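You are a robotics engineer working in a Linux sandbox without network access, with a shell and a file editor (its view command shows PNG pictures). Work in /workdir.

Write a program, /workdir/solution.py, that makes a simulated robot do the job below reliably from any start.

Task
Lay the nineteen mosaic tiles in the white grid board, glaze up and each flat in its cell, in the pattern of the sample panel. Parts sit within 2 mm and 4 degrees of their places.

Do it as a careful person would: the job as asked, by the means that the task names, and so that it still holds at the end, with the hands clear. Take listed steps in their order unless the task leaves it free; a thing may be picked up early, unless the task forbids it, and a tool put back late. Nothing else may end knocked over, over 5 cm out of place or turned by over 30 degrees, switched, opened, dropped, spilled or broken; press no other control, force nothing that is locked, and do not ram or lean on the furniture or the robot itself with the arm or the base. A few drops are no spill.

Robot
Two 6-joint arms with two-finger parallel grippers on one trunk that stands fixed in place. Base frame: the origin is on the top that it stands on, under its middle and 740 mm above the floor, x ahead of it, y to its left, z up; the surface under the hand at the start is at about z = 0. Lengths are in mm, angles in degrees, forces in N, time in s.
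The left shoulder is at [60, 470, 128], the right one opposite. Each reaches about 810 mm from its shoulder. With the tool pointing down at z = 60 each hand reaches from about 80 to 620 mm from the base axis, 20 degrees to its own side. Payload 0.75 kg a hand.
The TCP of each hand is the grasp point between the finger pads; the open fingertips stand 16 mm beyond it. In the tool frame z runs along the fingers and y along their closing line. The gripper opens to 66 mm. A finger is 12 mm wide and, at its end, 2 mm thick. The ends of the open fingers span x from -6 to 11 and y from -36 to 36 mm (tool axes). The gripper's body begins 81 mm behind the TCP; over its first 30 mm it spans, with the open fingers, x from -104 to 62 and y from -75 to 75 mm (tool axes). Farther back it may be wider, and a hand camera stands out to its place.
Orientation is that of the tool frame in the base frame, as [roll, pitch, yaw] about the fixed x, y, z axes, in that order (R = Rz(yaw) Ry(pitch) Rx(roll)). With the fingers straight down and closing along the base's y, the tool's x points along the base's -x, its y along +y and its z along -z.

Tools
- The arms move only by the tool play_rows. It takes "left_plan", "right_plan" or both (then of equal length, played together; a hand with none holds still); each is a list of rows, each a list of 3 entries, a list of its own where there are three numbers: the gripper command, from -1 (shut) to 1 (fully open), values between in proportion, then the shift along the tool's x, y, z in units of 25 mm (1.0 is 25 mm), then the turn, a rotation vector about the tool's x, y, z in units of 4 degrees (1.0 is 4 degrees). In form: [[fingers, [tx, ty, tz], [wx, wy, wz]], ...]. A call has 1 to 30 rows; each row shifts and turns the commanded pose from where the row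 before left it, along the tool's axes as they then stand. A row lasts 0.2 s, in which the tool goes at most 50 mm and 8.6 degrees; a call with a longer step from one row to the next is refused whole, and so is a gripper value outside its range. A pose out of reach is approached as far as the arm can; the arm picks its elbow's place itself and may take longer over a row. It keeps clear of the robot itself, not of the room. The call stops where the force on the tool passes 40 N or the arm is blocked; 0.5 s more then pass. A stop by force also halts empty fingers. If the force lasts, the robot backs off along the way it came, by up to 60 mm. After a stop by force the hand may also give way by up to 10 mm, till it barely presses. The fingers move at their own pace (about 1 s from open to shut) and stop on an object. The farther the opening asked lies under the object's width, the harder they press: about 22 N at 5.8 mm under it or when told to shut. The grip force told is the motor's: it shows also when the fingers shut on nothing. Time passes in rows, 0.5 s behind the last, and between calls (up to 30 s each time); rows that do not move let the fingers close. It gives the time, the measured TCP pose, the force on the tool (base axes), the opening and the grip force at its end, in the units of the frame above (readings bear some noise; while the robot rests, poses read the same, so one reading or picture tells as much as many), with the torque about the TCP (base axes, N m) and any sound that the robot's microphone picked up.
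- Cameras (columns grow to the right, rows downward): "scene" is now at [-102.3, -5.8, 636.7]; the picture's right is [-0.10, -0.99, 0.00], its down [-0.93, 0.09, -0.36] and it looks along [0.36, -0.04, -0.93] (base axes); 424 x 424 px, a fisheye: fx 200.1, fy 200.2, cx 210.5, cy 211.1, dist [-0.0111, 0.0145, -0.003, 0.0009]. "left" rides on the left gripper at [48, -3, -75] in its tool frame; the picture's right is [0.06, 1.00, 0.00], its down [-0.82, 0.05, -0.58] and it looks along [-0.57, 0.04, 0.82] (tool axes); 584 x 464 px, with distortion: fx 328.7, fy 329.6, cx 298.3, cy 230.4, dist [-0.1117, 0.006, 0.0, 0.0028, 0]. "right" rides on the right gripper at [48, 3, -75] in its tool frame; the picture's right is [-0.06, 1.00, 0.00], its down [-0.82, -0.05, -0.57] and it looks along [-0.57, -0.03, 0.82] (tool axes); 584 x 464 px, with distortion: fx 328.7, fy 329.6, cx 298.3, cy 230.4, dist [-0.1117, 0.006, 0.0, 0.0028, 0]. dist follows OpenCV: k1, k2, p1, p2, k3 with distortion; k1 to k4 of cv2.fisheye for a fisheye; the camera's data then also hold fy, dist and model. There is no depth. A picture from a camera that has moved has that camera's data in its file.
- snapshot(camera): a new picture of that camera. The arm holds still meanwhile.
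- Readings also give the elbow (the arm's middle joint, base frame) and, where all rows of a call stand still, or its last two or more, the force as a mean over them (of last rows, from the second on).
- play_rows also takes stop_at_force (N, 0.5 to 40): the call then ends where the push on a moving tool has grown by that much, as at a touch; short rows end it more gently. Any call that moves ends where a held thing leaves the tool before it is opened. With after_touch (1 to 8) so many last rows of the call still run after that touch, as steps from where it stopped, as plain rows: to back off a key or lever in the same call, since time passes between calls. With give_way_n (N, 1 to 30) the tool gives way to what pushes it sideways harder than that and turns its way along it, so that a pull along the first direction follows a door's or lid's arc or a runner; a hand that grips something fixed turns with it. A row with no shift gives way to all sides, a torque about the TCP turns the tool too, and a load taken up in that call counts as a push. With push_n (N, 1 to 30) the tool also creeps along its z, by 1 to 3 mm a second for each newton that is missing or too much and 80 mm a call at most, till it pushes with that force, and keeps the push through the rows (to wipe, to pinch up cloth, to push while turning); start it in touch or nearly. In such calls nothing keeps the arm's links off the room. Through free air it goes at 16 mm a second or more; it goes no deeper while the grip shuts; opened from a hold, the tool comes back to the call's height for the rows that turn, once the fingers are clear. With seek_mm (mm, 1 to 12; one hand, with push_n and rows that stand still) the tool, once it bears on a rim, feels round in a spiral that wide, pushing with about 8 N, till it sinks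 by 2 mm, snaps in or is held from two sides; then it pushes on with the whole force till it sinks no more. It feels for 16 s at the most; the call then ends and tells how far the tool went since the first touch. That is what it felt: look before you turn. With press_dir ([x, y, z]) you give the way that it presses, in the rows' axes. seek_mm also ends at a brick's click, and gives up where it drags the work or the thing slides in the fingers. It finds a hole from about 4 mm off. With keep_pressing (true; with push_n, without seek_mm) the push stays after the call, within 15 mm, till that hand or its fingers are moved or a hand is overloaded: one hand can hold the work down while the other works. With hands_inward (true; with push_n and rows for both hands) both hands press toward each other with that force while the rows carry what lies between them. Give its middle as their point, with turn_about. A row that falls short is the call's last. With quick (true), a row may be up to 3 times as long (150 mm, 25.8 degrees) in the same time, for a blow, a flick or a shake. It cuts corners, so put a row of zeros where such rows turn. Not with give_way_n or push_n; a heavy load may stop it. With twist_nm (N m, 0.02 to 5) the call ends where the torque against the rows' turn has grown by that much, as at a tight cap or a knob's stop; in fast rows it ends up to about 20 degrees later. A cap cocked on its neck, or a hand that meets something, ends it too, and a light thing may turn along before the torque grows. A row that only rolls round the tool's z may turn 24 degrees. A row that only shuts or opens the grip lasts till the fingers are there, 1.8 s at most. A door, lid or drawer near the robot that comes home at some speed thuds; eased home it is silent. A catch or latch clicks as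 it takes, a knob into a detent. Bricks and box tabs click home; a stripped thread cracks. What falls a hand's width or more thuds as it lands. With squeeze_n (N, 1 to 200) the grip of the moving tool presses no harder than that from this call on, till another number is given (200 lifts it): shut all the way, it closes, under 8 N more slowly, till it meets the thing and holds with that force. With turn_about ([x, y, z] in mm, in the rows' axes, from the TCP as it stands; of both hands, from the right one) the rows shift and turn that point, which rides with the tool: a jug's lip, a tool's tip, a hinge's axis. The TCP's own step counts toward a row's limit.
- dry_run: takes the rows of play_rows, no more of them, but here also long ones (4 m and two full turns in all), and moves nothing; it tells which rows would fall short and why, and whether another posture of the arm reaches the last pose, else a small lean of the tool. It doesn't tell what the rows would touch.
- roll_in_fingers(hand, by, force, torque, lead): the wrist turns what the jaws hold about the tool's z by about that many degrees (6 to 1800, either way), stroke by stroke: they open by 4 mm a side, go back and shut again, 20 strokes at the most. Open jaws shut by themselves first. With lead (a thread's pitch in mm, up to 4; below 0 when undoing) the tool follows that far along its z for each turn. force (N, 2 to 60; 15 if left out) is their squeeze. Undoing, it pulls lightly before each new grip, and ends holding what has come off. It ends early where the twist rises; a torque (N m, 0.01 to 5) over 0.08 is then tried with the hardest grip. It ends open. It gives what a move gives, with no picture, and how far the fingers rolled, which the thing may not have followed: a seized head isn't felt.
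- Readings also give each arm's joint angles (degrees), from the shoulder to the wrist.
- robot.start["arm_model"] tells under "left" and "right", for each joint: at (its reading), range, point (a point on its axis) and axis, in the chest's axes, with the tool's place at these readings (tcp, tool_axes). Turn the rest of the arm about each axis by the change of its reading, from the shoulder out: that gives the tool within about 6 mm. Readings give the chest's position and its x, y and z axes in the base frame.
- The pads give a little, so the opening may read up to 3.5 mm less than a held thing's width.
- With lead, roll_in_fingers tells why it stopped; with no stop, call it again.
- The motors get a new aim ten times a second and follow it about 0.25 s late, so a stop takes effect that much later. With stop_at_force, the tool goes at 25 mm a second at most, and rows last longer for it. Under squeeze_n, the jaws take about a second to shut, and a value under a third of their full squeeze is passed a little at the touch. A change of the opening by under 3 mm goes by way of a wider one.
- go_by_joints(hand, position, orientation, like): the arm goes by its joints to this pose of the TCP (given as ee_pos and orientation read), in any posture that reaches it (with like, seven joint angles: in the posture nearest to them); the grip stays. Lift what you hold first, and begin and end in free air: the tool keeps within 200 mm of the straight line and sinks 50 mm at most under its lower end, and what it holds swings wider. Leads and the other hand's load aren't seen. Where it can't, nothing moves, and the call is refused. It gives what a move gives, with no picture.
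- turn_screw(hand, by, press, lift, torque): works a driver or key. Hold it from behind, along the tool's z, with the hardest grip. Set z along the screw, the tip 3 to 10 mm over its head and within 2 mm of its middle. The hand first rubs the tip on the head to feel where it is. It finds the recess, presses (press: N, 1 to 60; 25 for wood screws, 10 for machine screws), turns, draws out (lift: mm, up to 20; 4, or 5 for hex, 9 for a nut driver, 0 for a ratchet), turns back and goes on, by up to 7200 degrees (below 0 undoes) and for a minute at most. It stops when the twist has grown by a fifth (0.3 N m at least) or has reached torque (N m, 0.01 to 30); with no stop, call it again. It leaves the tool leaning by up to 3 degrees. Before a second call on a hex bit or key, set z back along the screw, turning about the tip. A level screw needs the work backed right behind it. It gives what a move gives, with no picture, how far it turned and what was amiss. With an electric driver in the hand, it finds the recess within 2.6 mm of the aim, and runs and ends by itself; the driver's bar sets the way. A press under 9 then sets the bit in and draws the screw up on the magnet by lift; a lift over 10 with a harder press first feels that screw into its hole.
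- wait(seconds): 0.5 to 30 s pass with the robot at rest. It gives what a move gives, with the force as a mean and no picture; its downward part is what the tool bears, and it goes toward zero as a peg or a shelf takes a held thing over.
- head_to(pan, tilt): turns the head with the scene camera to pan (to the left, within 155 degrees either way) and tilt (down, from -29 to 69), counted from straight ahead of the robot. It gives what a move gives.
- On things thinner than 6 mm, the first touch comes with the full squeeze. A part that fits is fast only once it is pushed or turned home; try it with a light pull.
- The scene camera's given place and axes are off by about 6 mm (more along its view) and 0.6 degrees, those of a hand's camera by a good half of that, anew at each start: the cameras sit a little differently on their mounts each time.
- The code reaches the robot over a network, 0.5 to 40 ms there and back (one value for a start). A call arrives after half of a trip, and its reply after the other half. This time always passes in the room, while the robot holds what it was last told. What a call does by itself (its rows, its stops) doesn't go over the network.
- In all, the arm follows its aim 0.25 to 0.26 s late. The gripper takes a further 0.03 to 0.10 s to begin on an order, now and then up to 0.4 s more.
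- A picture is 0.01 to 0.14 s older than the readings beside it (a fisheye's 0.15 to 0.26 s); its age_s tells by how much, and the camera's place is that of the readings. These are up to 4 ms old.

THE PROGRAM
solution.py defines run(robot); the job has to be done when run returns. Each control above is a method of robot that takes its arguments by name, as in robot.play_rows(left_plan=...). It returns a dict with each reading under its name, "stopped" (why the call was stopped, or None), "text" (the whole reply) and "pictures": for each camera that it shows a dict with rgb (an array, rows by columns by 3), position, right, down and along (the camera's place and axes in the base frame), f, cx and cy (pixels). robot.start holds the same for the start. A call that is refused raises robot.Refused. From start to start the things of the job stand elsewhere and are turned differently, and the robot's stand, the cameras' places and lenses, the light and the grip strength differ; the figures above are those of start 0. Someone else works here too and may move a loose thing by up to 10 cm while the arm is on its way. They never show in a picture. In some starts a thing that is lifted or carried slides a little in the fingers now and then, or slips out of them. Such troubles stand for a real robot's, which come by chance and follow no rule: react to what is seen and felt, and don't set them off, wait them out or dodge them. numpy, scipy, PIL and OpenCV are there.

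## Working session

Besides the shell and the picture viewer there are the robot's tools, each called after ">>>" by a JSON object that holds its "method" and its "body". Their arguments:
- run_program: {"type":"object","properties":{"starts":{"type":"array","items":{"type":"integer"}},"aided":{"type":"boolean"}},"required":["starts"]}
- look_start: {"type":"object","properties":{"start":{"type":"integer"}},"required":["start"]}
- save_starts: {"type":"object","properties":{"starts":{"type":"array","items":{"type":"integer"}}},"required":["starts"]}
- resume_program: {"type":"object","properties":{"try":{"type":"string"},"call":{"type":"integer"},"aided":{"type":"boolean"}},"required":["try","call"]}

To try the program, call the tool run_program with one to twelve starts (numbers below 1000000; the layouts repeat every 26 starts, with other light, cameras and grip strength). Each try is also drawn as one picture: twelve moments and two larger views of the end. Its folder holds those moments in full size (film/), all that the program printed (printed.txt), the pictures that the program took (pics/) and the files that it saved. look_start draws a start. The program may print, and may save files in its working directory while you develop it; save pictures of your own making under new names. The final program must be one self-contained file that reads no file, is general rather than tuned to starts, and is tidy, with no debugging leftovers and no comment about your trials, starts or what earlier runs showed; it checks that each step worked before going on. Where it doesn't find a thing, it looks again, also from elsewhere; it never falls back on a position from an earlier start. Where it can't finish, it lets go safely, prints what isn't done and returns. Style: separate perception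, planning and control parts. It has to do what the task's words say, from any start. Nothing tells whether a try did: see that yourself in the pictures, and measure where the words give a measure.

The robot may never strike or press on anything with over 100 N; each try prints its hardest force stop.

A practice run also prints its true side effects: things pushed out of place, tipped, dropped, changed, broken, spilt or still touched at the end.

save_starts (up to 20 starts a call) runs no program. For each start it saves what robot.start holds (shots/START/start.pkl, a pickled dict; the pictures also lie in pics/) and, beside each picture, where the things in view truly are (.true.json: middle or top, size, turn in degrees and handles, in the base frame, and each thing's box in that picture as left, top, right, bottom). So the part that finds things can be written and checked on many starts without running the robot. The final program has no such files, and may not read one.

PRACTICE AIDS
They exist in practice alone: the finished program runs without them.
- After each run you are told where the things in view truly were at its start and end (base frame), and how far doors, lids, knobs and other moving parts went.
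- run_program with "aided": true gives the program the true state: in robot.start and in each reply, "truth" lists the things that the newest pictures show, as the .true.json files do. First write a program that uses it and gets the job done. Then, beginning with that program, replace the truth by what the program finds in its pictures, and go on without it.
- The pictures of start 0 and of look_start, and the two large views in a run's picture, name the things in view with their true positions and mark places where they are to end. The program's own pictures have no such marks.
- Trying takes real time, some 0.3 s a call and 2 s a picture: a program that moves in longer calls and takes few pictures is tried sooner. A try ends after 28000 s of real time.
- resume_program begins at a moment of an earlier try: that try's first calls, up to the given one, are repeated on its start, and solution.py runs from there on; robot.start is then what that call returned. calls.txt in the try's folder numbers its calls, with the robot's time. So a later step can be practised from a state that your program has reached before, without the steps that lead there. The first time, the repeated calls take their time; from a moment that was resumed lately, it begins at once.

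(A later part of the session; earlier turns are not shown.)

View /workdir/v/a.png

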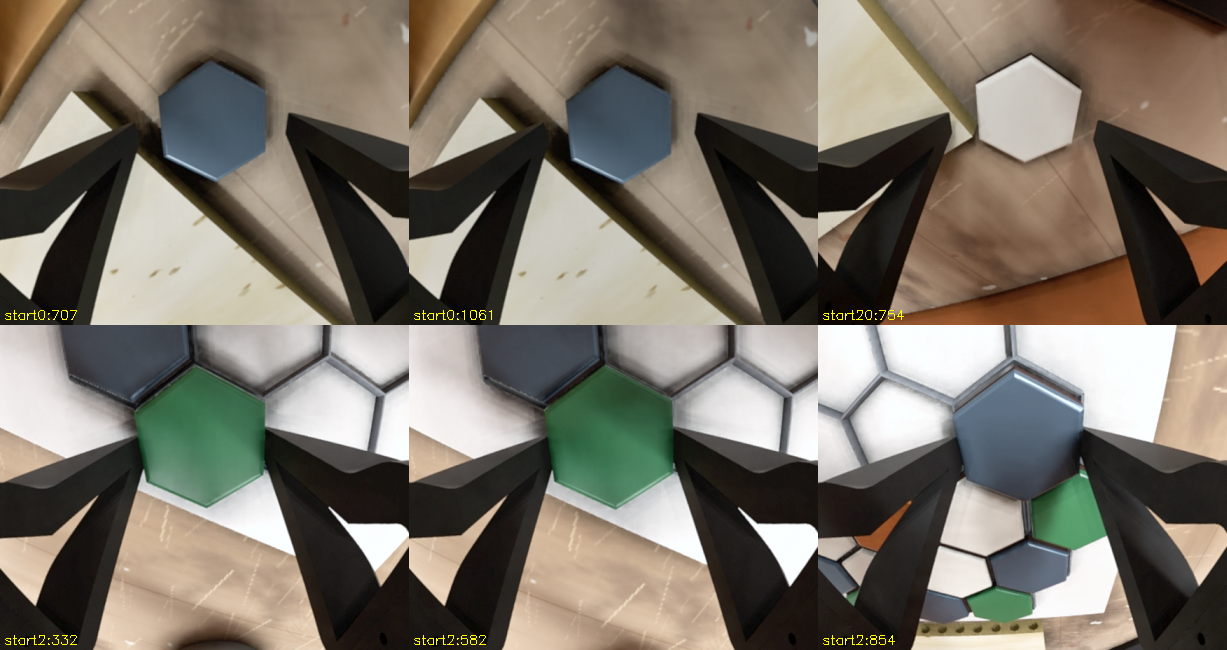

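```bash
cd /workdir && ls && wc -l src/*.py && cat dev/build.sh && cat src/a_geometry.py src/b1_camera.py
```

```text
__pycache__
dev
pics
runs
shots
solution.py
src
src_v1
src_v2
start0
v
  158 src/a_geometry.py
  196 src/b1_camera.py
  145 src/b2_models.py
  333 src/b3_search.py
  228 src/c_planning.py
  171 src/d_control.py
  518 src/e_task.py
 1749 total
#!/bin/bash
cd /workdir
if [ "$1" = final ]; then cat src/*.py | grep -v '^ *trace(' > solution.py
else cat src/*.py dev/logger.py $@ > solution.py; fi
python3 -m py_compile solution.py && wc -l solution.py
import itertools
from collections import Counter
from dataclasses import dataclass, field, replace

import cv2
import numpy as np
from scipy.optimize import least_squares
from scipy.spatial.transform import Rotation

# ======================================================================
# Geometry. Lengths are in mm, angles in radians, poses are 4 x 4 matrices.
# ======================================================================

DEG = np.pi / 180
SIDES = ("left", "right")


def pose(position=(0, 0, 0), rotation=None):
    result = np.eye(4)
    result[:3, 3] = position
    if rotation is not None:
        result[:3, :3] = rotation
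    return result


def turn(axis, angle):
    """The pose that turns about the x, y or z axis (0, 1 or 2)."""
    i, j = (axis + 1) % 3, (axis + 2) % 3
    result = np.eye(4)
    result[i, i] = result[j, j] = np.cos(angle)
    result[j, i] = np.sin(angle)
    result[i, j] = -result[j, i]
    return result


def shift(x=0.0, y=0.0, z=0.0):
    return pose((x, y, z))


def inverse(frame):
    return pose(-frame[:3, :3].T @ frame[:3, 3], frame[:3, :3].T)


def apply(frame, points):
    return np.asarray(points, float) @ frame[:3, :3].T + frame[:3, 3]


def motion(vector):
    """The pose of a shift (first three numbers) and a rotation vector (last three)."""
    return pose(vector[:3], cv2.Rodrigues(np.array(vector[3:], float))[0])


def rotation_vector(rotation):
    return Rotation.from_matrix(rotation[:3, :3]).as_rotvec()


def difference(target, origin):
    """Shift and rotation vector, in the outer axes, that lead from origin to target."""
    return np.r_[target[:3, 3] - origin[:3, 3], rotation_vector(target[:3, :3] @ origin[:3, :3].T)]


def wrap(angle, period=2 * np.pi):
    return (angle + period / 2) % period - period / 2


def unit(vectors):
    return vectors / (np.linalg.norm(vectors, axis=-1, keepdims=True) + 1e-12)


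def yaw_of(frame):
    return np.arctan2(-frame[0, 1], frame[1, 1])


def tilt_of(frame):
    return np.arccos(min(1.0, abs(frame[2, 2])))


def tool_down(position, yaw, pitch=0.0):
    """A tool that points down, its camera facing along yaw; pitch lifts the camera."""
    return pose(position) @ turn(2, yaw) @ turn(1, np.pi + pitch)


class Kinematics:
    """Closed-form model of one arm: waist, shoulder, elbow and a three-joint wrist."""

    UPPER, ELBOW_OFFSET, FOREARM, HAND = 300.0, 60.0, 300.0, 199.7
    LOW = np.array([-170, -98, 28, -80, 14, -166]) * DEG
    HIGH = np.array([170, 66, 170, 80, 120, 166]) * DEG

    def __init__(self, shoulder):
        self.shoulder = np.array(shoulder, float)

    def forward(self, q):
        return (pose(self.shoulder) @ turn(2, q[0]) @ turn(1, q[1])
                @ shift(self.ELBOW_OFFSET, 0, self.UPPER) @ turn(1, q[2] - np.pi / 2)
                @ shift(self.FOREARM) @ turn(0, q[3]) @ turn(1, q[4]) @ turn(0, q[5])
                @ shift(self.HAND) @ turn(1, np.pi / 2))

    def joints(self, tool):
        """Joint angles for a tool pose; the arm is stretched if the pose is too far."""
        wrist = tool[:3, 3] - self.HAND * tool[:3, 2] - self.shoulder
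        radius, span = np.hypot(wrist[0], wrist[1]), np.linalg.norm(wrist)
        upper = np.hypot(self.UPPER, self.ELBOW_OFFSET)
        bend = (upper ** 2 + span ** 2 - self.FOREARM ** 2) / (2 * upper * span)
        lean = np.arctan2(radius, wrist[2]) - np.arccos(np.clip(bend, -1, 1))
        waist = np.arctan2(wrist[1], wrist[0])
        shoulder = lean - np.arctan2(self.ELBOW_OFFSET, self.UPPER)
        forearm = np.arctan2(radius - upper * np.sin(lean), wrist[2] - upper * np.cos(lean))
        w = (turn(2, waist) @ turn(1, forearm - np.pi / 2)).T[:3, :3] @ (tool @ turn(1, -np.pi / 2))[:3, :3]
        return np.array([waist, shoulder, forearm - shoulder, np.arctan2(w[1, 0], -w[2, 0]),
                         np.arccos(np.clip(w[0, 0], -1, 1)), np.arctan2(w[0, 1], w[0, 2])])

    def leeway(self, q):
        """How far the joint that is nearest to its limit can still turn."""
        return min((q - self.LOW).min(), (self.HIGH - q).min())

    def jacobian(self, q, point):
        """Motion of a point of the tool, and the tool's turn, for each joint."""
        at = self.forward(q) @ point
        return np.column_stack([difference(self.forward(q + 1e-5 * e) @ point, at) / 1e-5 for e in np.eye(6)])

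    def levers(self, q):
        """Level distances (m) from the shoulder, elbow and wrist to the tool."""
        hand = self.HAND * (np.cos(q[4]) * np.sin(q[1] + q[2]) + np.sin(q[4]) * np.cos(q[3]) * np.cos(q[1] + q[2]))
        forearm = self.FOREARM * np.sin(q[1] + q[2])
        upper = self.UPPER * np.sin(q[1]) + self.ELBOW_OFFSET * np.cos(q[1])
        return np.array([upper, forearm, hand]) / 1000

    def error(self, q, terms):
        """True minus read joint angles, from six offsets and the give of three joints under gravity."""
        upper, forearm, hand = self.levers(q)
        give = terms[6:] * [upper + 0.6 * forearm + 0.3 * hand, forearm + 0.5 * hand, hand]
        return terms[:6] + [0, give[0], give[1], 0, give[2], 0]

    def polar(self, tool):
        """Azimuth, radius and height about the shoulder, and the tool's yaw from that azimuth."""
        x, y, _ = tool[:3, 3] - self.shoulder
        azimuth, roll = np.arctan2(y, x), self.joints(tool)[5]
        return np.array([azimuth, np.hypot(x, y), tool[2, 3], wrap(yaw_of(tool) - azimuth + roll) - roll])

    def from_polar(self, azimuth, radius, z, yaw):
        return shift(*self.shoulder[:2]) @ turn(2, azimuth) @ shift(radius, 0, z) @ turn(2, yaw)

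    def sweep(self, start, end, step, angle_step=6 * DEG):
        """Poses from start to end on a spiral about the shoulder, without winding the wrist up."""
        a, b = self.polar(start), self.polar(end)
        lean_a, lean_b = (turn(2, -yaw_of(t))[:3, :3] @ t[:3, :3] for t in (start, end))
        lean = rotation_vector(lean_b @ lean_a.T)
        d = b - a
        length = np.linalg.norm([d[0] * max(a[1], b[1]), d[1], d[2]])
        angle = np.hypot(max(abs(d[0] + d[3]), abs(d[3])), np.linalg.norm(lean))
        count = int(1.2 * max(length / step, angle / angle_step)) + 1
        shares = np.arange(1, count + 1) / count
        return [self.from_polar(*(a + t * d)) @ motion(np.r_[0, 0, 0, t * lean]) @ pose(rotation=lean_a)
                for t in shares - 0.1 * np.sin(2 * np.pi * shares)]

    def elbow(self, q):
        return apply(pose(self.shoulder) @ turn(2, q[0]) @ turn(1, q[1]), (0, 0, self.UPPER))


# ======================================================================
# Perception: pictures and the fitting of edge models to them
# ======================================================================

class View:
    """A picture with its lens and the pose of its camera; cast is the camera's tint on white things."""

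    def __init__(self, picture, cast=1.0):
        self.rgb = np.ascontiguousarray(np.divide(picture["rgb"], cast), dtype=np.float32)
        self.smooth = cv2.GaussianBlur(self.rgb, (0, 0), 0.7)
        self.height, self.width = self.rgb.shape[:2]
        self.focal = np.array([picture["f"], picture.get("fy", picture["f"])])
        self.centre = np.array([picture["cx"], picture["cy"]])
        self.fisheye = picture.get("model") == "fisheye"
        self.distortion = np.array(picture.get("dist", np.zeros(5)), float)
        u, _, v = np.linalg.svd(np.column_stack([picture[k] for k in ("right", "down", "along")]))
        self.camera = pose(picture["position"], u @ v)
        self.hidden = np.zeros((self.height, self.width), np.uint8)

    def pixels(self, points):
        """Pixels of points that are given in the camera's own frame."""
        x, y, z = points[..., 0], points[..., 1], points[..., 2]
        if self.fisheye:
            radius = np.hypot(x, y) + 1e-9
            angle = np.arctan2(radius, z)
            scale = angle * np.polyval(np.r_[self.distortion[::-1], 1], angle ** 2) / radius
            return np.stack([x * scale, y * scale], -1) * self.focal + self.centre
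        k1, k2, p1, p2, k3 = self.distortion
        x, y = x / np.maximum(z, 1.0), y / np.maximum(z, 1.0)
        r2 = np.minimum(x * x + y * y, 2.5)
        scale = 1 + r2 * (k1 + r2 * (k2 + r2 * k3))
        bent = np.stack([x * scale + 2 * p1 * x * y + p2 * (r2 + 2 * x * x),
                         y * scale + p1 * (r2 + 2 * y * y) + 2 * p2 * x * y], -1)
        return bent * self.focal + self.centre

    def project(self, points, frame=np.eye(4)):
        return self.pixels(apply(inverse(self.camera) @ frame, points))

    def rays(self, pixels):
        """Directions, in the base frame, in which pixels look."""
        matrix = np.array([[self.focal[0], 0, self.centre[0]], [0, self.focal[1], self.centre[1]], [0, 0, 1]])
        undistort = cv2.fisheye.undistortPoints if self.fisheye else cv2.undistortPoints
        flat = undistort(np.array(pixels, float).reshape(-1, 1, 2), matrix, self.distortion)[:, 0]
        return unit(np.c_[flat, np.ones(len(flat))]) @ self.camera[:3, :3].T

    def onto_level(self, pixels, z):
        rays, eye = self.rays(pixels), self.camera[:3, 3]
        return eye + rays * ((z - eye[2]) / np.minimum(rays[:, 2], -0.05))[:, None]

    def sample(self, pixels, image=None, border=cv2.BORDER_REPLICATE):
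        image = self.smooth if image is None else image
        grid = np.clip(pixels, -9999, 9999).astype(np.float32)
        grid = grid.reshape(-1, grid.shape[-2], 2)
        values = cv2.remap(image, grid[..., 0], grid[..., 1], cv2.INTER_LINEAR, borderMode=border)
        return values.reshape(pixels.shape[:-1] + image.shape[2:])

    def sees(self, pixels, hidden=None):
        hidden = self.hidden if hidden is None else hidden
        column, row = np.round(np.clip(pixels, -9999, 9999)).astype(int).reshape(-1, 2).T
        inside = (column > 2) & (row > 2) & (column < self.width - 3) & (row < self.height - 3)
        free = hidden[np.clip(row, 0, self.height - 1), np.clip(column, 0, self.width - 1)] == 0
        return (inside & free).reshape(pixels.shape[:-1])

    def hide(self, outline, frame, margin, mask=None):
        """Marks the picture of a convex body as hidden."""
        mask = self.hidden if mask is None else mask
        points = apply(inverse(self.camera) @ frame, outline)
        if points[:, 2].min() > 5:
            hull = cv2.convexHull(np.round(np.clip(self.pixels(points), -4000, 4000)).astype(np.int32))
            cv2.fillConvexPoly(mask, hull, 1)
            if margin:
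                cv2.polylines(mask, [hull], True, 1, 2 * margin)


STEP, FALL, BAND, RISE = range(4)
GREY = (1 / 3, 1 / 3, 1 / 3)


@dataclass
class Edges:
    """Points on the edges of a model. Going outward the picture changes in any way (STEP), loses
    a tint (FALL), turns brighter (RISE), or lacks the tint from the inner to the outer point (BAND)."""
    inner: np.ndarray
    outer: np.ndarray
    along: np.ndarray
    outward: np.ndarray
    kind: np.ndarray
    tint: np.ndarray
    label: np.ndarray
    slack: np.ndarray

    @classmethod
    def of(cls, inner, along, outward, kind, outer=None, tint=GREY, label=0, slack=0.0):
        count = len(inner)
        rows = [np.broadcast_to(a, (count, 3)) for a in (inner, inner if outer is None else outer, along, outward)]
        return cls(*rows, np.broadcast_to(kind, count), np.broadcast_to(tint, (count, 3)),
                   np.broadcast_to(label, count), np.broadcast_to(slack, count))

    @classmethod
    def join(cls, parts):
        return cls(*(np.concatenate(column) for column in zip(*(vars(p).values() for p in parts))))

    def __getitem__(self, index):
        return Edges(*(column[index] for column in vars(self).values()))

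    def __len__(self):
        return len(self.inner)

    def moved(self, frame):
        rotation = frame[:3, :3].T
        return Edges(apply(frame, self.inner), apply(frame, self.outer), self.along @ rotation,
                     self.outward @ rotation, self.kind, self.tint, self.label, self.slack)


@dataclass
class Fit:
    frame: np.ndarray
    edges: Edges
    support: np.ndarray
    covariance: np.ndarray

    @property
    def score(self):
        return float(self.support.mean()) if len(self.support) else 0.0


def edge_response(view, frame, edges, reach):
    """For each edge point: its pixel, its outward normal, and how well the picture shows that
    kind of edge at each offset along the normal."""
    at = view.project(edges.inner, frame)
    tangent = unit(view.project(edges.inner + edges.along, frame) - at)
    normal = tangent[:, ::-1] * [1, -1]
    normal *= np.sign(np.sum(normal * (view.project(edges.inner + edges.outward, frame) - at), 1))[:, None]
    band = np.clip(np.sum(normal * (view.project(edges.outer, frame) - at), 1), 0, 30)
    offsets = np.arange(-reach, reach + 0.01, 0.5)

    def slope(start):
        across = at[:, None] + normal[:, None] * (start[:, None] + np.arange(-reach - 1, reach + 1.01, 0.5))[..., None]
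        colours = np.mean([view.sample(across + k * tangent[:, None]) for k in (-2, 0, 2)], 0)
        return colours[:, 4:] - colours[:, :-4], (colours[:, 4:] + colours[:, :-4]) / 2

    spread = np.where(edges.kind == BAND, np.maximum(2.6 - band, 0) / 2, 0)
    change, level = slope(-spread)
    fall = -np.sum(change * edges.tint[:, None], 2) / (level.mean(2) + 30)
    chroma = change - level * (change.sum(2) / (level.sum(2) + 1))[..., None]
    step = np.sqrt(np.mean(change ** 2 + 3 * chroma ** 2, 2)) / (level.mean(2) + 30)
    change, level = slope(band + spread)
    rise = change.mean(2) / (level.mean(2) + 30)
    fall, rise = np.maximum(fall, 0), np.maximum(rise, 0)
    kind = edges.kind[:, None]
    dark_band = 0.7 * np.sqrt(fall * rise) + 0.25 * fall + 0.05 * rise
    strength = np.select([kind == STEP, kind == FALL, kind == BAND], [step, fall, dark_band], rise)
    return at, normal, offsets, strength


def best_offsets(offsets, strength, width):
    """The most likely peak of each response, and how distinct it is (0 to 1)."""
    peak = np.zeros_like(strength, bool)
    peak[:, 1:-1] = (strength[:, 1:-1] >= strength[:, :-2]) & (strength[:, 1:-1] > strength[:, 2:])
    liked = peak * np.sqrt(strength) * np.exp(-0.5 * (offsets / width) ** 2)
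    rows, k = np.arange(len(strength)), np.clip(liked.argmax(1), 1, len(offsets) - 2)
    before, top, after = (strength[rows, k + d] for d in (-1, 0, 1))
    fine = np.clip(0.5 * (before - after) / np.minimum(before - 2 * top + after, -1e-9), -0.5, 0.5)
    return offsets[k] + 0.5 * fine, peak[rows, k] * top ** 2 / (top ** 2 + 0.04 ** 2)


def fit_model(view, model, frame, spread, reaches, prior=None, pivot=np.eye(4)):
    """Moves a model so that its edges lie on the picture's. model(frame) gives the visible edges;
    spread holds the standard deviations of the prior pose, about the pivot in the model's frame."""
    prior = frame if prior is None else prior
    stiffness = np.diag(1 / np.square(spread))
    covariance = np.linalg.inv(stiffness)
    for reach in reaches:
        edges = model(frame)
        if len(edges) < 4:
            return Fit(frame, edges, np.zeros(len(edges)), covariance)
        at, normal, offsets, strength = edge_response(view, frame, edges, reach)
        offset, clarity = best_offsets(offsets, strength, 0.7 * reach)
        wanted = np.sum(at * normal, 1) + offset
        local = apply(inverse(pivot), edges.inner)
        frame = frame @ pivot
        slopes = np.column_stack([np.sum((view.project(local, frame @ motion(e * h)) - at) * normal, 1) / h
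                                  for e, h in zip(np.eye(6), [0.01] * 3 + [1e-4] * 3)])
        noise = np.hypot(1.0, edges.slack * np.linalg.norm(slopes[:, :3], axis=1))
        for scale in np.geomspace(max(reach / 2, 1.0), max(reach / 8, 0.8), 4):
            residual = wanted - np.sum(view.project(local, frame) * normal, 1)
            weight = clarity / (1 + (residual / (scale * noise)) ** 2) ** 1.5 / noise ** 2
            pull = inverse(frame) @ prior @ pivot
            covariance = np.linalg.inv(slopes.T @ (slopes * weight[:, None]) + stiffness)
            frame = frame @ motion(covariance @ (slopes.T @ (weight * residual)
                                                 + stiffness @ np.r_[pull[:3, 3], rotation_vector(pull)]))
        residual = wanted - np.sum(view.project(local, frame) * normal, 1)
        frame = frame @ inverse(pivot)
    return Fit(frame, edges, clarity * np.exp(-0.5 * (residual / (1.2 * noise)) ** 2), covariance)
```

```bash
cd /workdir && cat src/c_planning.py
```

```text
# ======================================================================
# Planning
# ======================================================================

GRIP_DEPTH = 7.0                  # of the fingertips under a tile's top
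PITCHES = np.array([0, 10, -10, 20, -20, 30, -30]) * DEG
CARRY_HEIGHT = 60.0               # of the fingertips over the table
LOOK_BACK = 75.0
RELAY_COST = 7.0
RELAY_SPOTS = [shift(x, y, TILE_THICKNESS) for x in (-121, 121) for y in (-109, 109)]

CAMERA = np.array([48.0, 0.0, -75.0])
HAND_BOX = np.array([[-104, -75, -150], [70, 75, -78]])
HAND_POINTS = np.array([*itertools.product(*HAND_BOX.T), *itertools.product((-45, 45), (-45, 45), (-215,)),
                        (75, -22, -62), (75, 22, -62)])
FINGER_POINTS = np.array([(4, -38, 16), (4, 38, 16), (0, -58, -30), (0, 58, -30)])
BASE_BERTH = np.array([(-15, 0, -138, 201), (0, -34, -38, 156), (0, 34, -38, 156)])   # tool points, and how far they keep from an arm's foot


def box_distance(points, box):
    beyond = np.maximum(box[0] - points, points - box[1])
    return np.linalg.norm(np.maximum(beyond, 0), axis=1) + np.minimum(beyond.max(1), 0)


def hexagon_distance(points, frame):
    return (apply(inverse(frame), points) @ FLATS.T).max(1) - TILE_RADIUS


def grip(flat, pitch):
    """The tool's pose, in a tile's frame, for a grip across a pair of flat sides."""
    return tool_down(-GRIP_DEPTH * UP, (flat * 60 - 90) * DEG, pitch) @ pose(-FINGERTIP)


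def at_height(tool, height):
    return shift(z=height - apply(tool, FINGERTIP)[2]) @ tool


def lifted(tool):
    return at_height(tool, max(CARRY_HEIGHT, apply(tool, FINGERTIP)[2]))


@dataclass
class Move:
    cost: float
    side: str
    tile: Tile
    flat: int
    pitch: float
    cell: int = None              # None where the tile goes to a relay spot
    spot: np.ndarray = None       # where it goes, in the board's frame


class Planner:
    """Chooses grips, poses and paths that the arms reach and that keep them clear of the room."""

    def __init__(self, kinematics, panel):
        self.kinematics, self.panel = kinematics, panel
        shoulders = np.array([kin.shoulder for kin in kinematics.values()])
        self.fence = np.array([[-300, shoulders[:, 1].min() - 135], [panel[0, 3] + 95, shoulders[:, 1].max() + 135]])
        posts = [(0, 0, z, 50) for z in range(0, 420, 35)]
        posts += [(x, y, z, 70) for x, y, _ in shoulders for z in range(0, 180, 35)]
        posts += [(*apply(panel, (x, y, 0)), 6) for x in PANEL_BOX[:, 0] for y in np.linspace(*PANEL_BOX[:, 1], 14)]
        self.posts = np.array(posts, float)

    def widen(self, place):
        """A thing that lies somewhere shows that there is room for a hand round it."""
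        self.fence = np.array([np.minimum(self.fence[0], place[:2] - 112), np.maximum(self.fence[1], place[:2] + 112)])

    def clearance(self, kin, q, tool):
        hand = apply(tool, HAND_POINTS)
        points = np.r_[hand, apply(tool, FINGER_POINTS)]
        elbow, foot = kin.elbow(q)[:2], np.r_[kin.shoulder[:2], 18]
        return min(hand[:, 2].min() - 32,
                   (np.linalg.norm(apply(tool, BASE_BERTH[:, :3]) - foot, axis=1) - BASE_BERTH[:, 3]).min(),
                   np.min([points[:, :2] - self.fence[0], self.fence[1] - points[:, :2]]),
                   np.min([elbow - self.fence[0], self.fence[1] - elbow]) - 40,
                   box_distance(apply(inverse(self.panel), points), PANEL_BOX).min(),
                   (box_distance(apply(inverse(tool), self.posts[:, :3]), HAND_BOX) - self.posts[:, 3]).min())

    def strain(self, side, *tools):
        """How awkward the worst of these poses is; infinite if one is out of reach or collides."""
        kin, worst = self.kinematics[side], 0.0
        for tool in tools:
            q = kin.joints(tool)
            leeway = kin.leeway(q)
            clearance = self.clearance(kin, q, tool) if leeway > 0 else -1
            if clearance < 0:
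                return np.inf
            worst = max(worst, (max(35 - clearance, 0) / 16) ** 2 + max(1 - leeway / (14 * DEG), 0) ** 2 * 2)
        return worst

    def route(self, side, start, end, step=32):
        """Poses, one a row, that lead from start to end, drawing the hand in or out where needed."""
        kin, best = self.kinematics[side], (-np.inf, None)
        height = max(apply(t, FINGERTIP)[2] for t in (start, end))
        for radius in (None, 520, 440, 360, 290):
            stops = [start, end]
            if radius:
                stops[1:1] = [at_height(kin.from_polar(polar[0], radius, 0, polar[3]) @ turn(1, np.pi), min(height, 150))
                              for polar in map(kin.polar, stops)]
            poses = [tool for a, b in zip(stops, stops[1:]) for tool in kin.sweep(a, b, step)]
            joints = [kin.joints(tool) for tool in [start] + poses]
            room = [self.clearance(kin, q, tool) for q, tool in zip(joints, [start] + poses)]
            leeway = [kin.leeway(q) for q in joints]
            if min(leeway) < min(leeway[0], leeway[-1], 0) - 2 * DEG:
                continue
            spare = min(room) - min(room[0], room[-1], 20)
            if spare > -3:
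                return poses
            if spare > best[0] and min(room) > -8:
                best = spare, poses
        return best[1]

    def viewpoint(self, side, target, distance, swing=0.0, unlike=None):
        """A tool pose from which the hand camera looks down at a target, or None. With unlike,
        the place of another camera, the two see the target from clearly different directions."""
        kin, best = self.kinematics[side], (np.inf, None)
        azimuth = np.arctan2(*(target - kin.shoulder)[1::-1])
        for yaw, pitch in itertools.product((0, 25, -25, 60, -60, 100, -100, 150, -150), (20, 10, 0, -10, -20)):
            tool = tool_down(target, azimuth + swing + yaw * DEG, pitch * DEG)
            tool = tool @ shift(0.44 * distance - CAMERA[0], 0, -0.9 * distance - CAMERA[2])
            cost = abs(yaw) / 50 + (20 - pitch) / 12
            if unlike is not None:
                base = np.linalg.norm(parallax(apply(tool, CAMERA), target) - parallax(unlike, target))
                cost += 25 * max(0.62 - base, 0) if base > 0.4 else np.inf
            if cost < best[0] and apply(tool, FINGERTIP)[2] > CARRY_HEIGHT - 1:
                cost += self.strain(side, tool)
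                best = (cost, tool) if cost < best[0] else best
        return best[1]

    def calibration_poses(self, side, board, count=6):
        """Varied poses from which a hand's camera sees the board; the first has the widest view."""
        kin = self.kinematics[side]
        toward = unit((kin.shoulder - board[:3, 3]) * [1, 1, 0])
        first = self.viewpoint(side, board[:3, 3] + 40 * toward, 300)
        options = []
        for out, across, yaw, pitch, distance in itertools.product(
                (-20, 40, 80), (-60, 60), (-140, -70, 0, 70, 140), (-15, 0, 22), (190, 270)):
            target = board[:3, 3] + out * toward + across * np.cross(UP, toward)
            tool = tool_down(target, np.arctan2(-toward[1], -toward[0]) + yaw * DEG, pitch * DEG)
            tool = tool @ shift(0.5 * distance - CAMERA[0], 0, -0.866 * distance - CAMERA[2])
            if apply(tool, FINGERTIP)[2] > CARRY_HEIGHT + 15 and self.strain(side, tool) < 0.5:
                options.append(tool)
        chosen = [] if first is None else [first]
        weights = np.array([3, 2, 2, 2, 2, 0.6])
        while options and len(chosen) < count:
            gaps = [min((np.linalg.norm((kin.joints(a) - kin.joints(b)) * weights) for b in chosen), default=0)
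                    for a in options]
            chosen.append(options.pop(int(np.argmax(gaps))))
        return chosen[:1] + sorted(chosen[1:], key=lambda tool: kin.joints(tool)[5])

    def pick_cost(self, side, tile, flat, pitch, others):
        tool = tile.frame @ grip(flat, pitch)
        cost = self.strain(side, tool, tool @ shift(z=-LOOK_BACK), lifted(tool))
        if np.isinf(cost):
            return cost
        tips = apply(tool, [FINGERTIP + [x, y, 0] for x in (-6, 6) for y in (-38, -30, 30, 38)])
        blocked = any(hexagon_distance(tips, other).min() < 2 and other[2, 3] > tips[:, 2].min() - 2 for other in others)
        clutter = tile.clutter[[flat, (flat + 3) % 6]].max()
        failures = sum((abs(failed[:3, 1] @ tool[:3, 1]) > 0.9) + (np.trace(failed[:3, :3].T @ tool[:3, :3]) > 2.98)
                       for failed in tile.setbacks)
        return cost + 12 * blocked + 9 * clutter + 4 * failures + 2 * abs(tool[2, 1]) + (tilt_of(tool) / (25 * DEG)) ** 2

    def best_pick(self, side, tile, pitch, others):
        """Cost and flat side of the best grip on a tile at this pitch."""
        near = [f for f in others if f is not tile.frame and np.linalg.norm(f[:2, 3] - tile.place[:2]) < 80]
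        return min((self.pick_cost(side, tile, flat, pitch, near), flat) for flat in range(6))

    def best_drop(self, side, place, held, others):
        """Cost and turn of the best way to lay a held tile at a place."""
        options = []
        for k in range(6):
            tool = place @ turn(2, k * 60 * DEG) @ inverse(held)
            cost = self.strain(side, tool, lifted(tool))
            beside = apply(tool, [FINGERTIP + [0, y, 0] for y in (-42, 42)])
            neighbours = sum(np.linalg.norm(beside[:, :2] - other[:2, 3], axis=1).min() < 32 for other in others)
            options.append((cost + 0.6 * neighbours + abs(self.kinematics[side].joints(tool)[5]) / 8, k * 60 * DEG))
        return min(options)

    def ways(self, tiles, place, others):
        """The moves that bring one of the tiles straight to a place."""
        for side, pitch in itertools.product(SIDES, PITCHES):
            drop = self.best_drop(side, place, inverse(grip(0, pitch)), others)[0]
            drop += (pitch / ((14 if pitch < 0 else 18) * DEG)) ** 2
            for tile in tiles if drop < np.inf else ():
                cost, flat = self.best_pick(side, tile, pitch, others)
                if cost < np.inf:
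                    yield Move(cost + drop + 2 * len(tile.setbacks) - tile.place[1] / 400, side, tile, flat, pitch)

    def free_spots(self, board, others):
        return [spot for spot in RELAY_SPOTS
                if all(np.linalg.norm((board @ spot)[:2, 3] - other[:2, 3]) > 62 for other in others)]

    def moves_to(self, cell, board, candidates, others):
        """Moves that bring one of the candidates to a cell, or, where no arm reaches both well,
        to a corner of the board from which the other arm can go on."""
        place = board @ seat(cell)
        moves = [replace(move, cell=cell, spot=seat(cell)) for move in self.ways(candidates, place, others)]
        if candidates and min((move.cost for move in moves), default=np.inf) > RELAY_COST:
            for spot in self.free_spots(board, others):
                relayed = Tile(board @ spot, candidates[0].colour, 0)
                onward = min((move.cost for move in self.ways([relayed], place, others)), default=np.inf)
                if onward < np.inf:
                    moves += [replace(move, cost=move.cost + onward + RELAY_COST, spot=spot)
                              for move in self.ways(candidates, relayed.frame, others)]
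        return moves

    def next_move(self, board, wanted, tiles, laid):
        """The next move: tiles that lie astray on the cells go first, then the board is filled
        from left to right. wanted maps open cells to colours."""
        others = [tile.frame for tile in tiles] + [board @ seat(cell) for cell in laid]
        order = sorted(wanted, key=lambda cell: -(board @ seat(cell))[1, 3])
        covering = {cell: [tile for tile in tiles if np.linalg.norm((tile.frame - board @ seat(cell))[:2, 3]) < 54]
                    for cell in range(len(CELLS))}
        strays = [tile for tile in tiles if any(tile in on for on in covering.values())]
        for group in [[tile] for tile in sorted(strays, key=lambda tile: -tile.place[2])] + [tiles]:
            for cell in order:
                fitting = [tile for tile in group if tile.colour == wanted[cell] and covering[cell] in ([], [tile])]
                moves = self.moves_to(cell, board, fitting, others)
                if moves:
                    return min(moves, key=lambda move: move.cost)
            moves = [replace(move, spot=spot) for spot in self.free_spots(board, others) if group is not tiles
                     for move in self.ways(group, board @ spot, others)]
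            if moves:
                return min(moves, key=lambda move: move.cost)
        return None
```

```bash
cd /workdir && cat src/d_control.py
```

```text
# ======================================================================
# Control
# ======================================================================

class Setback(Exception):
    """A step didn't work; the job goes on from a fresh look."""


class Arm:
    """One arm with its gripper and camera. Poses are true ones: the calibrated errors of the
    readings, the arm's sag and the friction of its joints are made up for here."""

    FULL_OPENING = 66.0
    JITTER = np.array([0.14, 0.3, 0.28, 0.13, 0.22, 0.16]) * DEG    # by which a joint misses a small step
    JOINT_SETS = [list(s) for n in range(1, 7) for s in itertools.combinations(range(6), n)]

    def __init__(self, robot, side):
        self.robot, self.side = robot, side
        shoulder = np.add(robot.start["arm_model"][side]["point"][1], robot.start["chest position"])
        self.kin = Kinematics(np.round(shoulder))
        self.take(robot.start)
        self.given_mount = inverse(self.reading) @ View(robot.start["pictures"][side]).camera
        self.mount = self.given_mount
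        self.errors = np.zeros(9)
        self.cast = np.ones(3)
        self.aim = self.reading
        self.opening = self.FULL_OPENING
        self.trim = np.zeros((2, 6))
        self.heading = np.zeros(6)

    def take(self, reply):
        rotation = Rotation.from_euler("xyz", reply[self.side + "_orientation"], degrees=True)
        self.reading = pose(reply[self.side + "_ee_pos"], rotation.as_matrix())
        self.width = reply[self.side + "_gripper_width"]

    @property
    def q(self):
        """The joint angles as read."""
        return self.kin.joints(self.reading)

    @property
    def tool(self):
        return self.kin.forward(self.q + self.kin.error(self.q, self.errors))

    def joints_for(self, tool):
        q = self.kin.joints(tool)
        return q - self.kin.error(q - self.errors[:6], self.errors)

    def look(self):
        view = View(self.robot.snapshot(camera=self.side)["pictures"][self.side], self.cast)
        view.camera = self.tool @ self.mount
        hide_fingers(view, self.tool, self.width)
        trace('look', self, view)
        return view

    def lead(self, q):
        """How far each joint's aim must lie from q to get there, going the way it is heading."""
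        upper, forearm, hand = self.kin.levers(q)
        load = upper + 0.65 * forearm + 0.25 * hand
        sag = np.array([0, 3.45 * load + 0.06, 2.3 * forearm - 0.27, 0, 1.3 * hand + 0.05, 0])
        friction = np.array([0.21, 1.82 * abs(load) + 0.465, 0.45, 0.14, 0.24, 0.14])
        trim = self.trim.mean(0) + self.heading * (self.trim[1] - self.trim[0]) / 2
        return (self.heading * friction - sag) * DEG + trim

    def anchor(self, aim):
        """Goes by the joints to a pose in free air, after which the commanded pose is known for sure."""
        angles = Rotation.from_matrix(aim[:3, :3]).as_euler("xyz", degrees=True)
        try:
            self.take(self.robot.go_by_joints(hand=self.side, position=aim[:3, 3].tolist(), orientation=angles.tolist()))
            self.aim = aim
        except self.robot.Refused:
            trace('REFUSED', self.side)
            self.aim = self.kin.forward(self.q + self.lead(self.q))

    def play(self, aims):
        rows, fingers = [], 2 * self.opening / self.FULL_OPENING - 1
        for aim in aims:
            origin, step = self.aim, inverse(self.aim) @ aim
            vector = np.r_[step[:3, 3], rotation_vector(step)]
            parts = int(max(np.linalg.norm(vector[:3]) / 48, np.linalg.norm(vector[3:]) / (8.4 * DEG))) + 1
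            for k in range(1, parts + 1):
                step = inverse(self.aim) @ origin @ motion(vector * k / parts)
                rows.append([fingers, (step[:3, 3] / 25).tolist(), (rotation_vector(step) / (4 * DEG)).tolist()])
                self.aim = origin @ motion(vector * k / parts)
        for k in range(0, len(rows), 30):
            reply = self.robot.play_rows(**{self.side + "_plan": rows[k:k + 30]})
            self.take(reply)
            trace('reply', reply)
            if reply["stopped"] or "out of reach" in reply["text"]:
                self.resync()
                raise Setback(f"the {self.side} arm was stopped: {reply['stopped'] or 'out of reach'}")
        if np.abs(self.kin.joints(self.aim) - self.q - self.lead(self.q)).max() > 4 * DEG:
            self.resync()
            raise Setback(f"the {self.side} arm fell short of its aim")

    def resync(self):
        """After a stop the commanded pose is unknown: rises a little if low, and sets it anew."""
        fingers = 2 * self.opening / self.FULL_OPENING - 1
        rise = np.clip(CARRY_HEIGHT - apply(self.tool, FINGERTIP)[2], 0, 45)
        row = [fingers, (self.reading[2, :3] * rise / 3 / 25).tolist(), [0, 0, 0]]
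        self.take(self.robot.play_rows(**{self.side + "_plan": [row] * 3}))
        self.heading, self.trim = np.zeros(6), np.zeros((2, 6))
        self.anchor(self.kin.forward(self.q + self.lead(self.q)))

    def follow(self, poses):
        """Goes through the poses, one a row."""
        start = q = self.q
        aims = []
        for tool in poses:
            following = self.joints_for(tool)
            self.heading = np.where(abs(following - q) > 0.04 * DEG, np.sign(following - q), self.heading)
            q = following
            aims.append(self.kin.forward(q + self.lead(q)))
        self.play(aims + aims[-1:])
        trace('move', self, start, q, 'follow')

    def glide(self, target, step=8.0):
        """Goes to a nearby pose in a straight line."""
        start = self.tool
        way = difference(target, start)
        count = int(max(np.linalg.norm(way[:3]) / step, np.linalg.norm(way[3:]) / (3 * DEG))) + 1
        self.follow([pose(start[:3, 3] + t * way[:3], motion(t * way)[:3, :3] @ start[:3, :3])
                     for t in np.arange(1, count + 1) / count])

    def settle(self, target, point, tolerance, tries=8):
        """Corrects the pose of a point of the tool with the joints that disturb it least. The tolerance is
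        for level offset, height, tilt and yaw; returns the miss that is left, in tolerances."""
        tolerance = np.array(tolerance)[[0, 0, 1, 2, 2, 3]]
        for attempt in range(tries + 1):
            error = difference(target @ point, self.tool @ point) / tolerance
            miss = max(np.hypot(*error[:2]), abs(error[2]), np.hypot(*error[3:5]), abs(error[5]))
            if miss <= 1 or attempt == tries:
                trace('settled', attempt, round(miss, 2), error * tolerance * [1, 1, 1, 57.3, 57.3, 57.3])
                return miss
            q = self.q
            effect = self.kin.jacobian(self.kin.joints(self.tool), point) / tolerance[:, None]
            best, step = np.inf, None
            for joints in self.JOINT_SETS:
                columns = effect[:, joints]
                change = np.linalg.lstsq(columns, error, rcond=None)[0]
                cost = np.sum((columns @ change - error) ** 2) + np.sum((columns * self.JITTER[joints]) ** 2)
                if cost < best:
                    best, step = cost, np.zeros(6)
                    step[joints] = change
            step *= min(1, 4 * DEG / (abs(step).max() + 1e-9))
            self.heading = np.sign(step)
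            self.play([self.kin.forward(q + step + self.lead(q + step))])
            trace('move', self, q, q + step, 'settle')
            self.learn(q)

    def learn(self, start):
        """Adjusts the leads of the joints that were just driven to what they showed."""
        miss = self.kin.joints(self.aim) - self.q - self.lead(self.q)
        moved = (self.q - start) * self.heading > 0.05 * DEG
        for j in np.flatnonzero(self.heading):
            if moved[j] or miss[j] * self.heading[j] > 0:
                way = int(self.heading[j] > 0)
                self.trim[way, j] += 0.4 * miss[j]
                self.trim[1 - way, j] += 0.2 * miss[j]
        self.trim = np.clip(self.trim, -0.8 * DEG, 0.8 * DEG)

    def open_to(self, opening):
        self.opening = opening
        self.play([self.aim])
        trace('opening', opening, self.width)

    @property
    def holds_tile(self):
        return self.opening == 0 and 2 * TILE_RADIUS - 6 < self.width < 2 * TILE_RADIUS + 2.5
```

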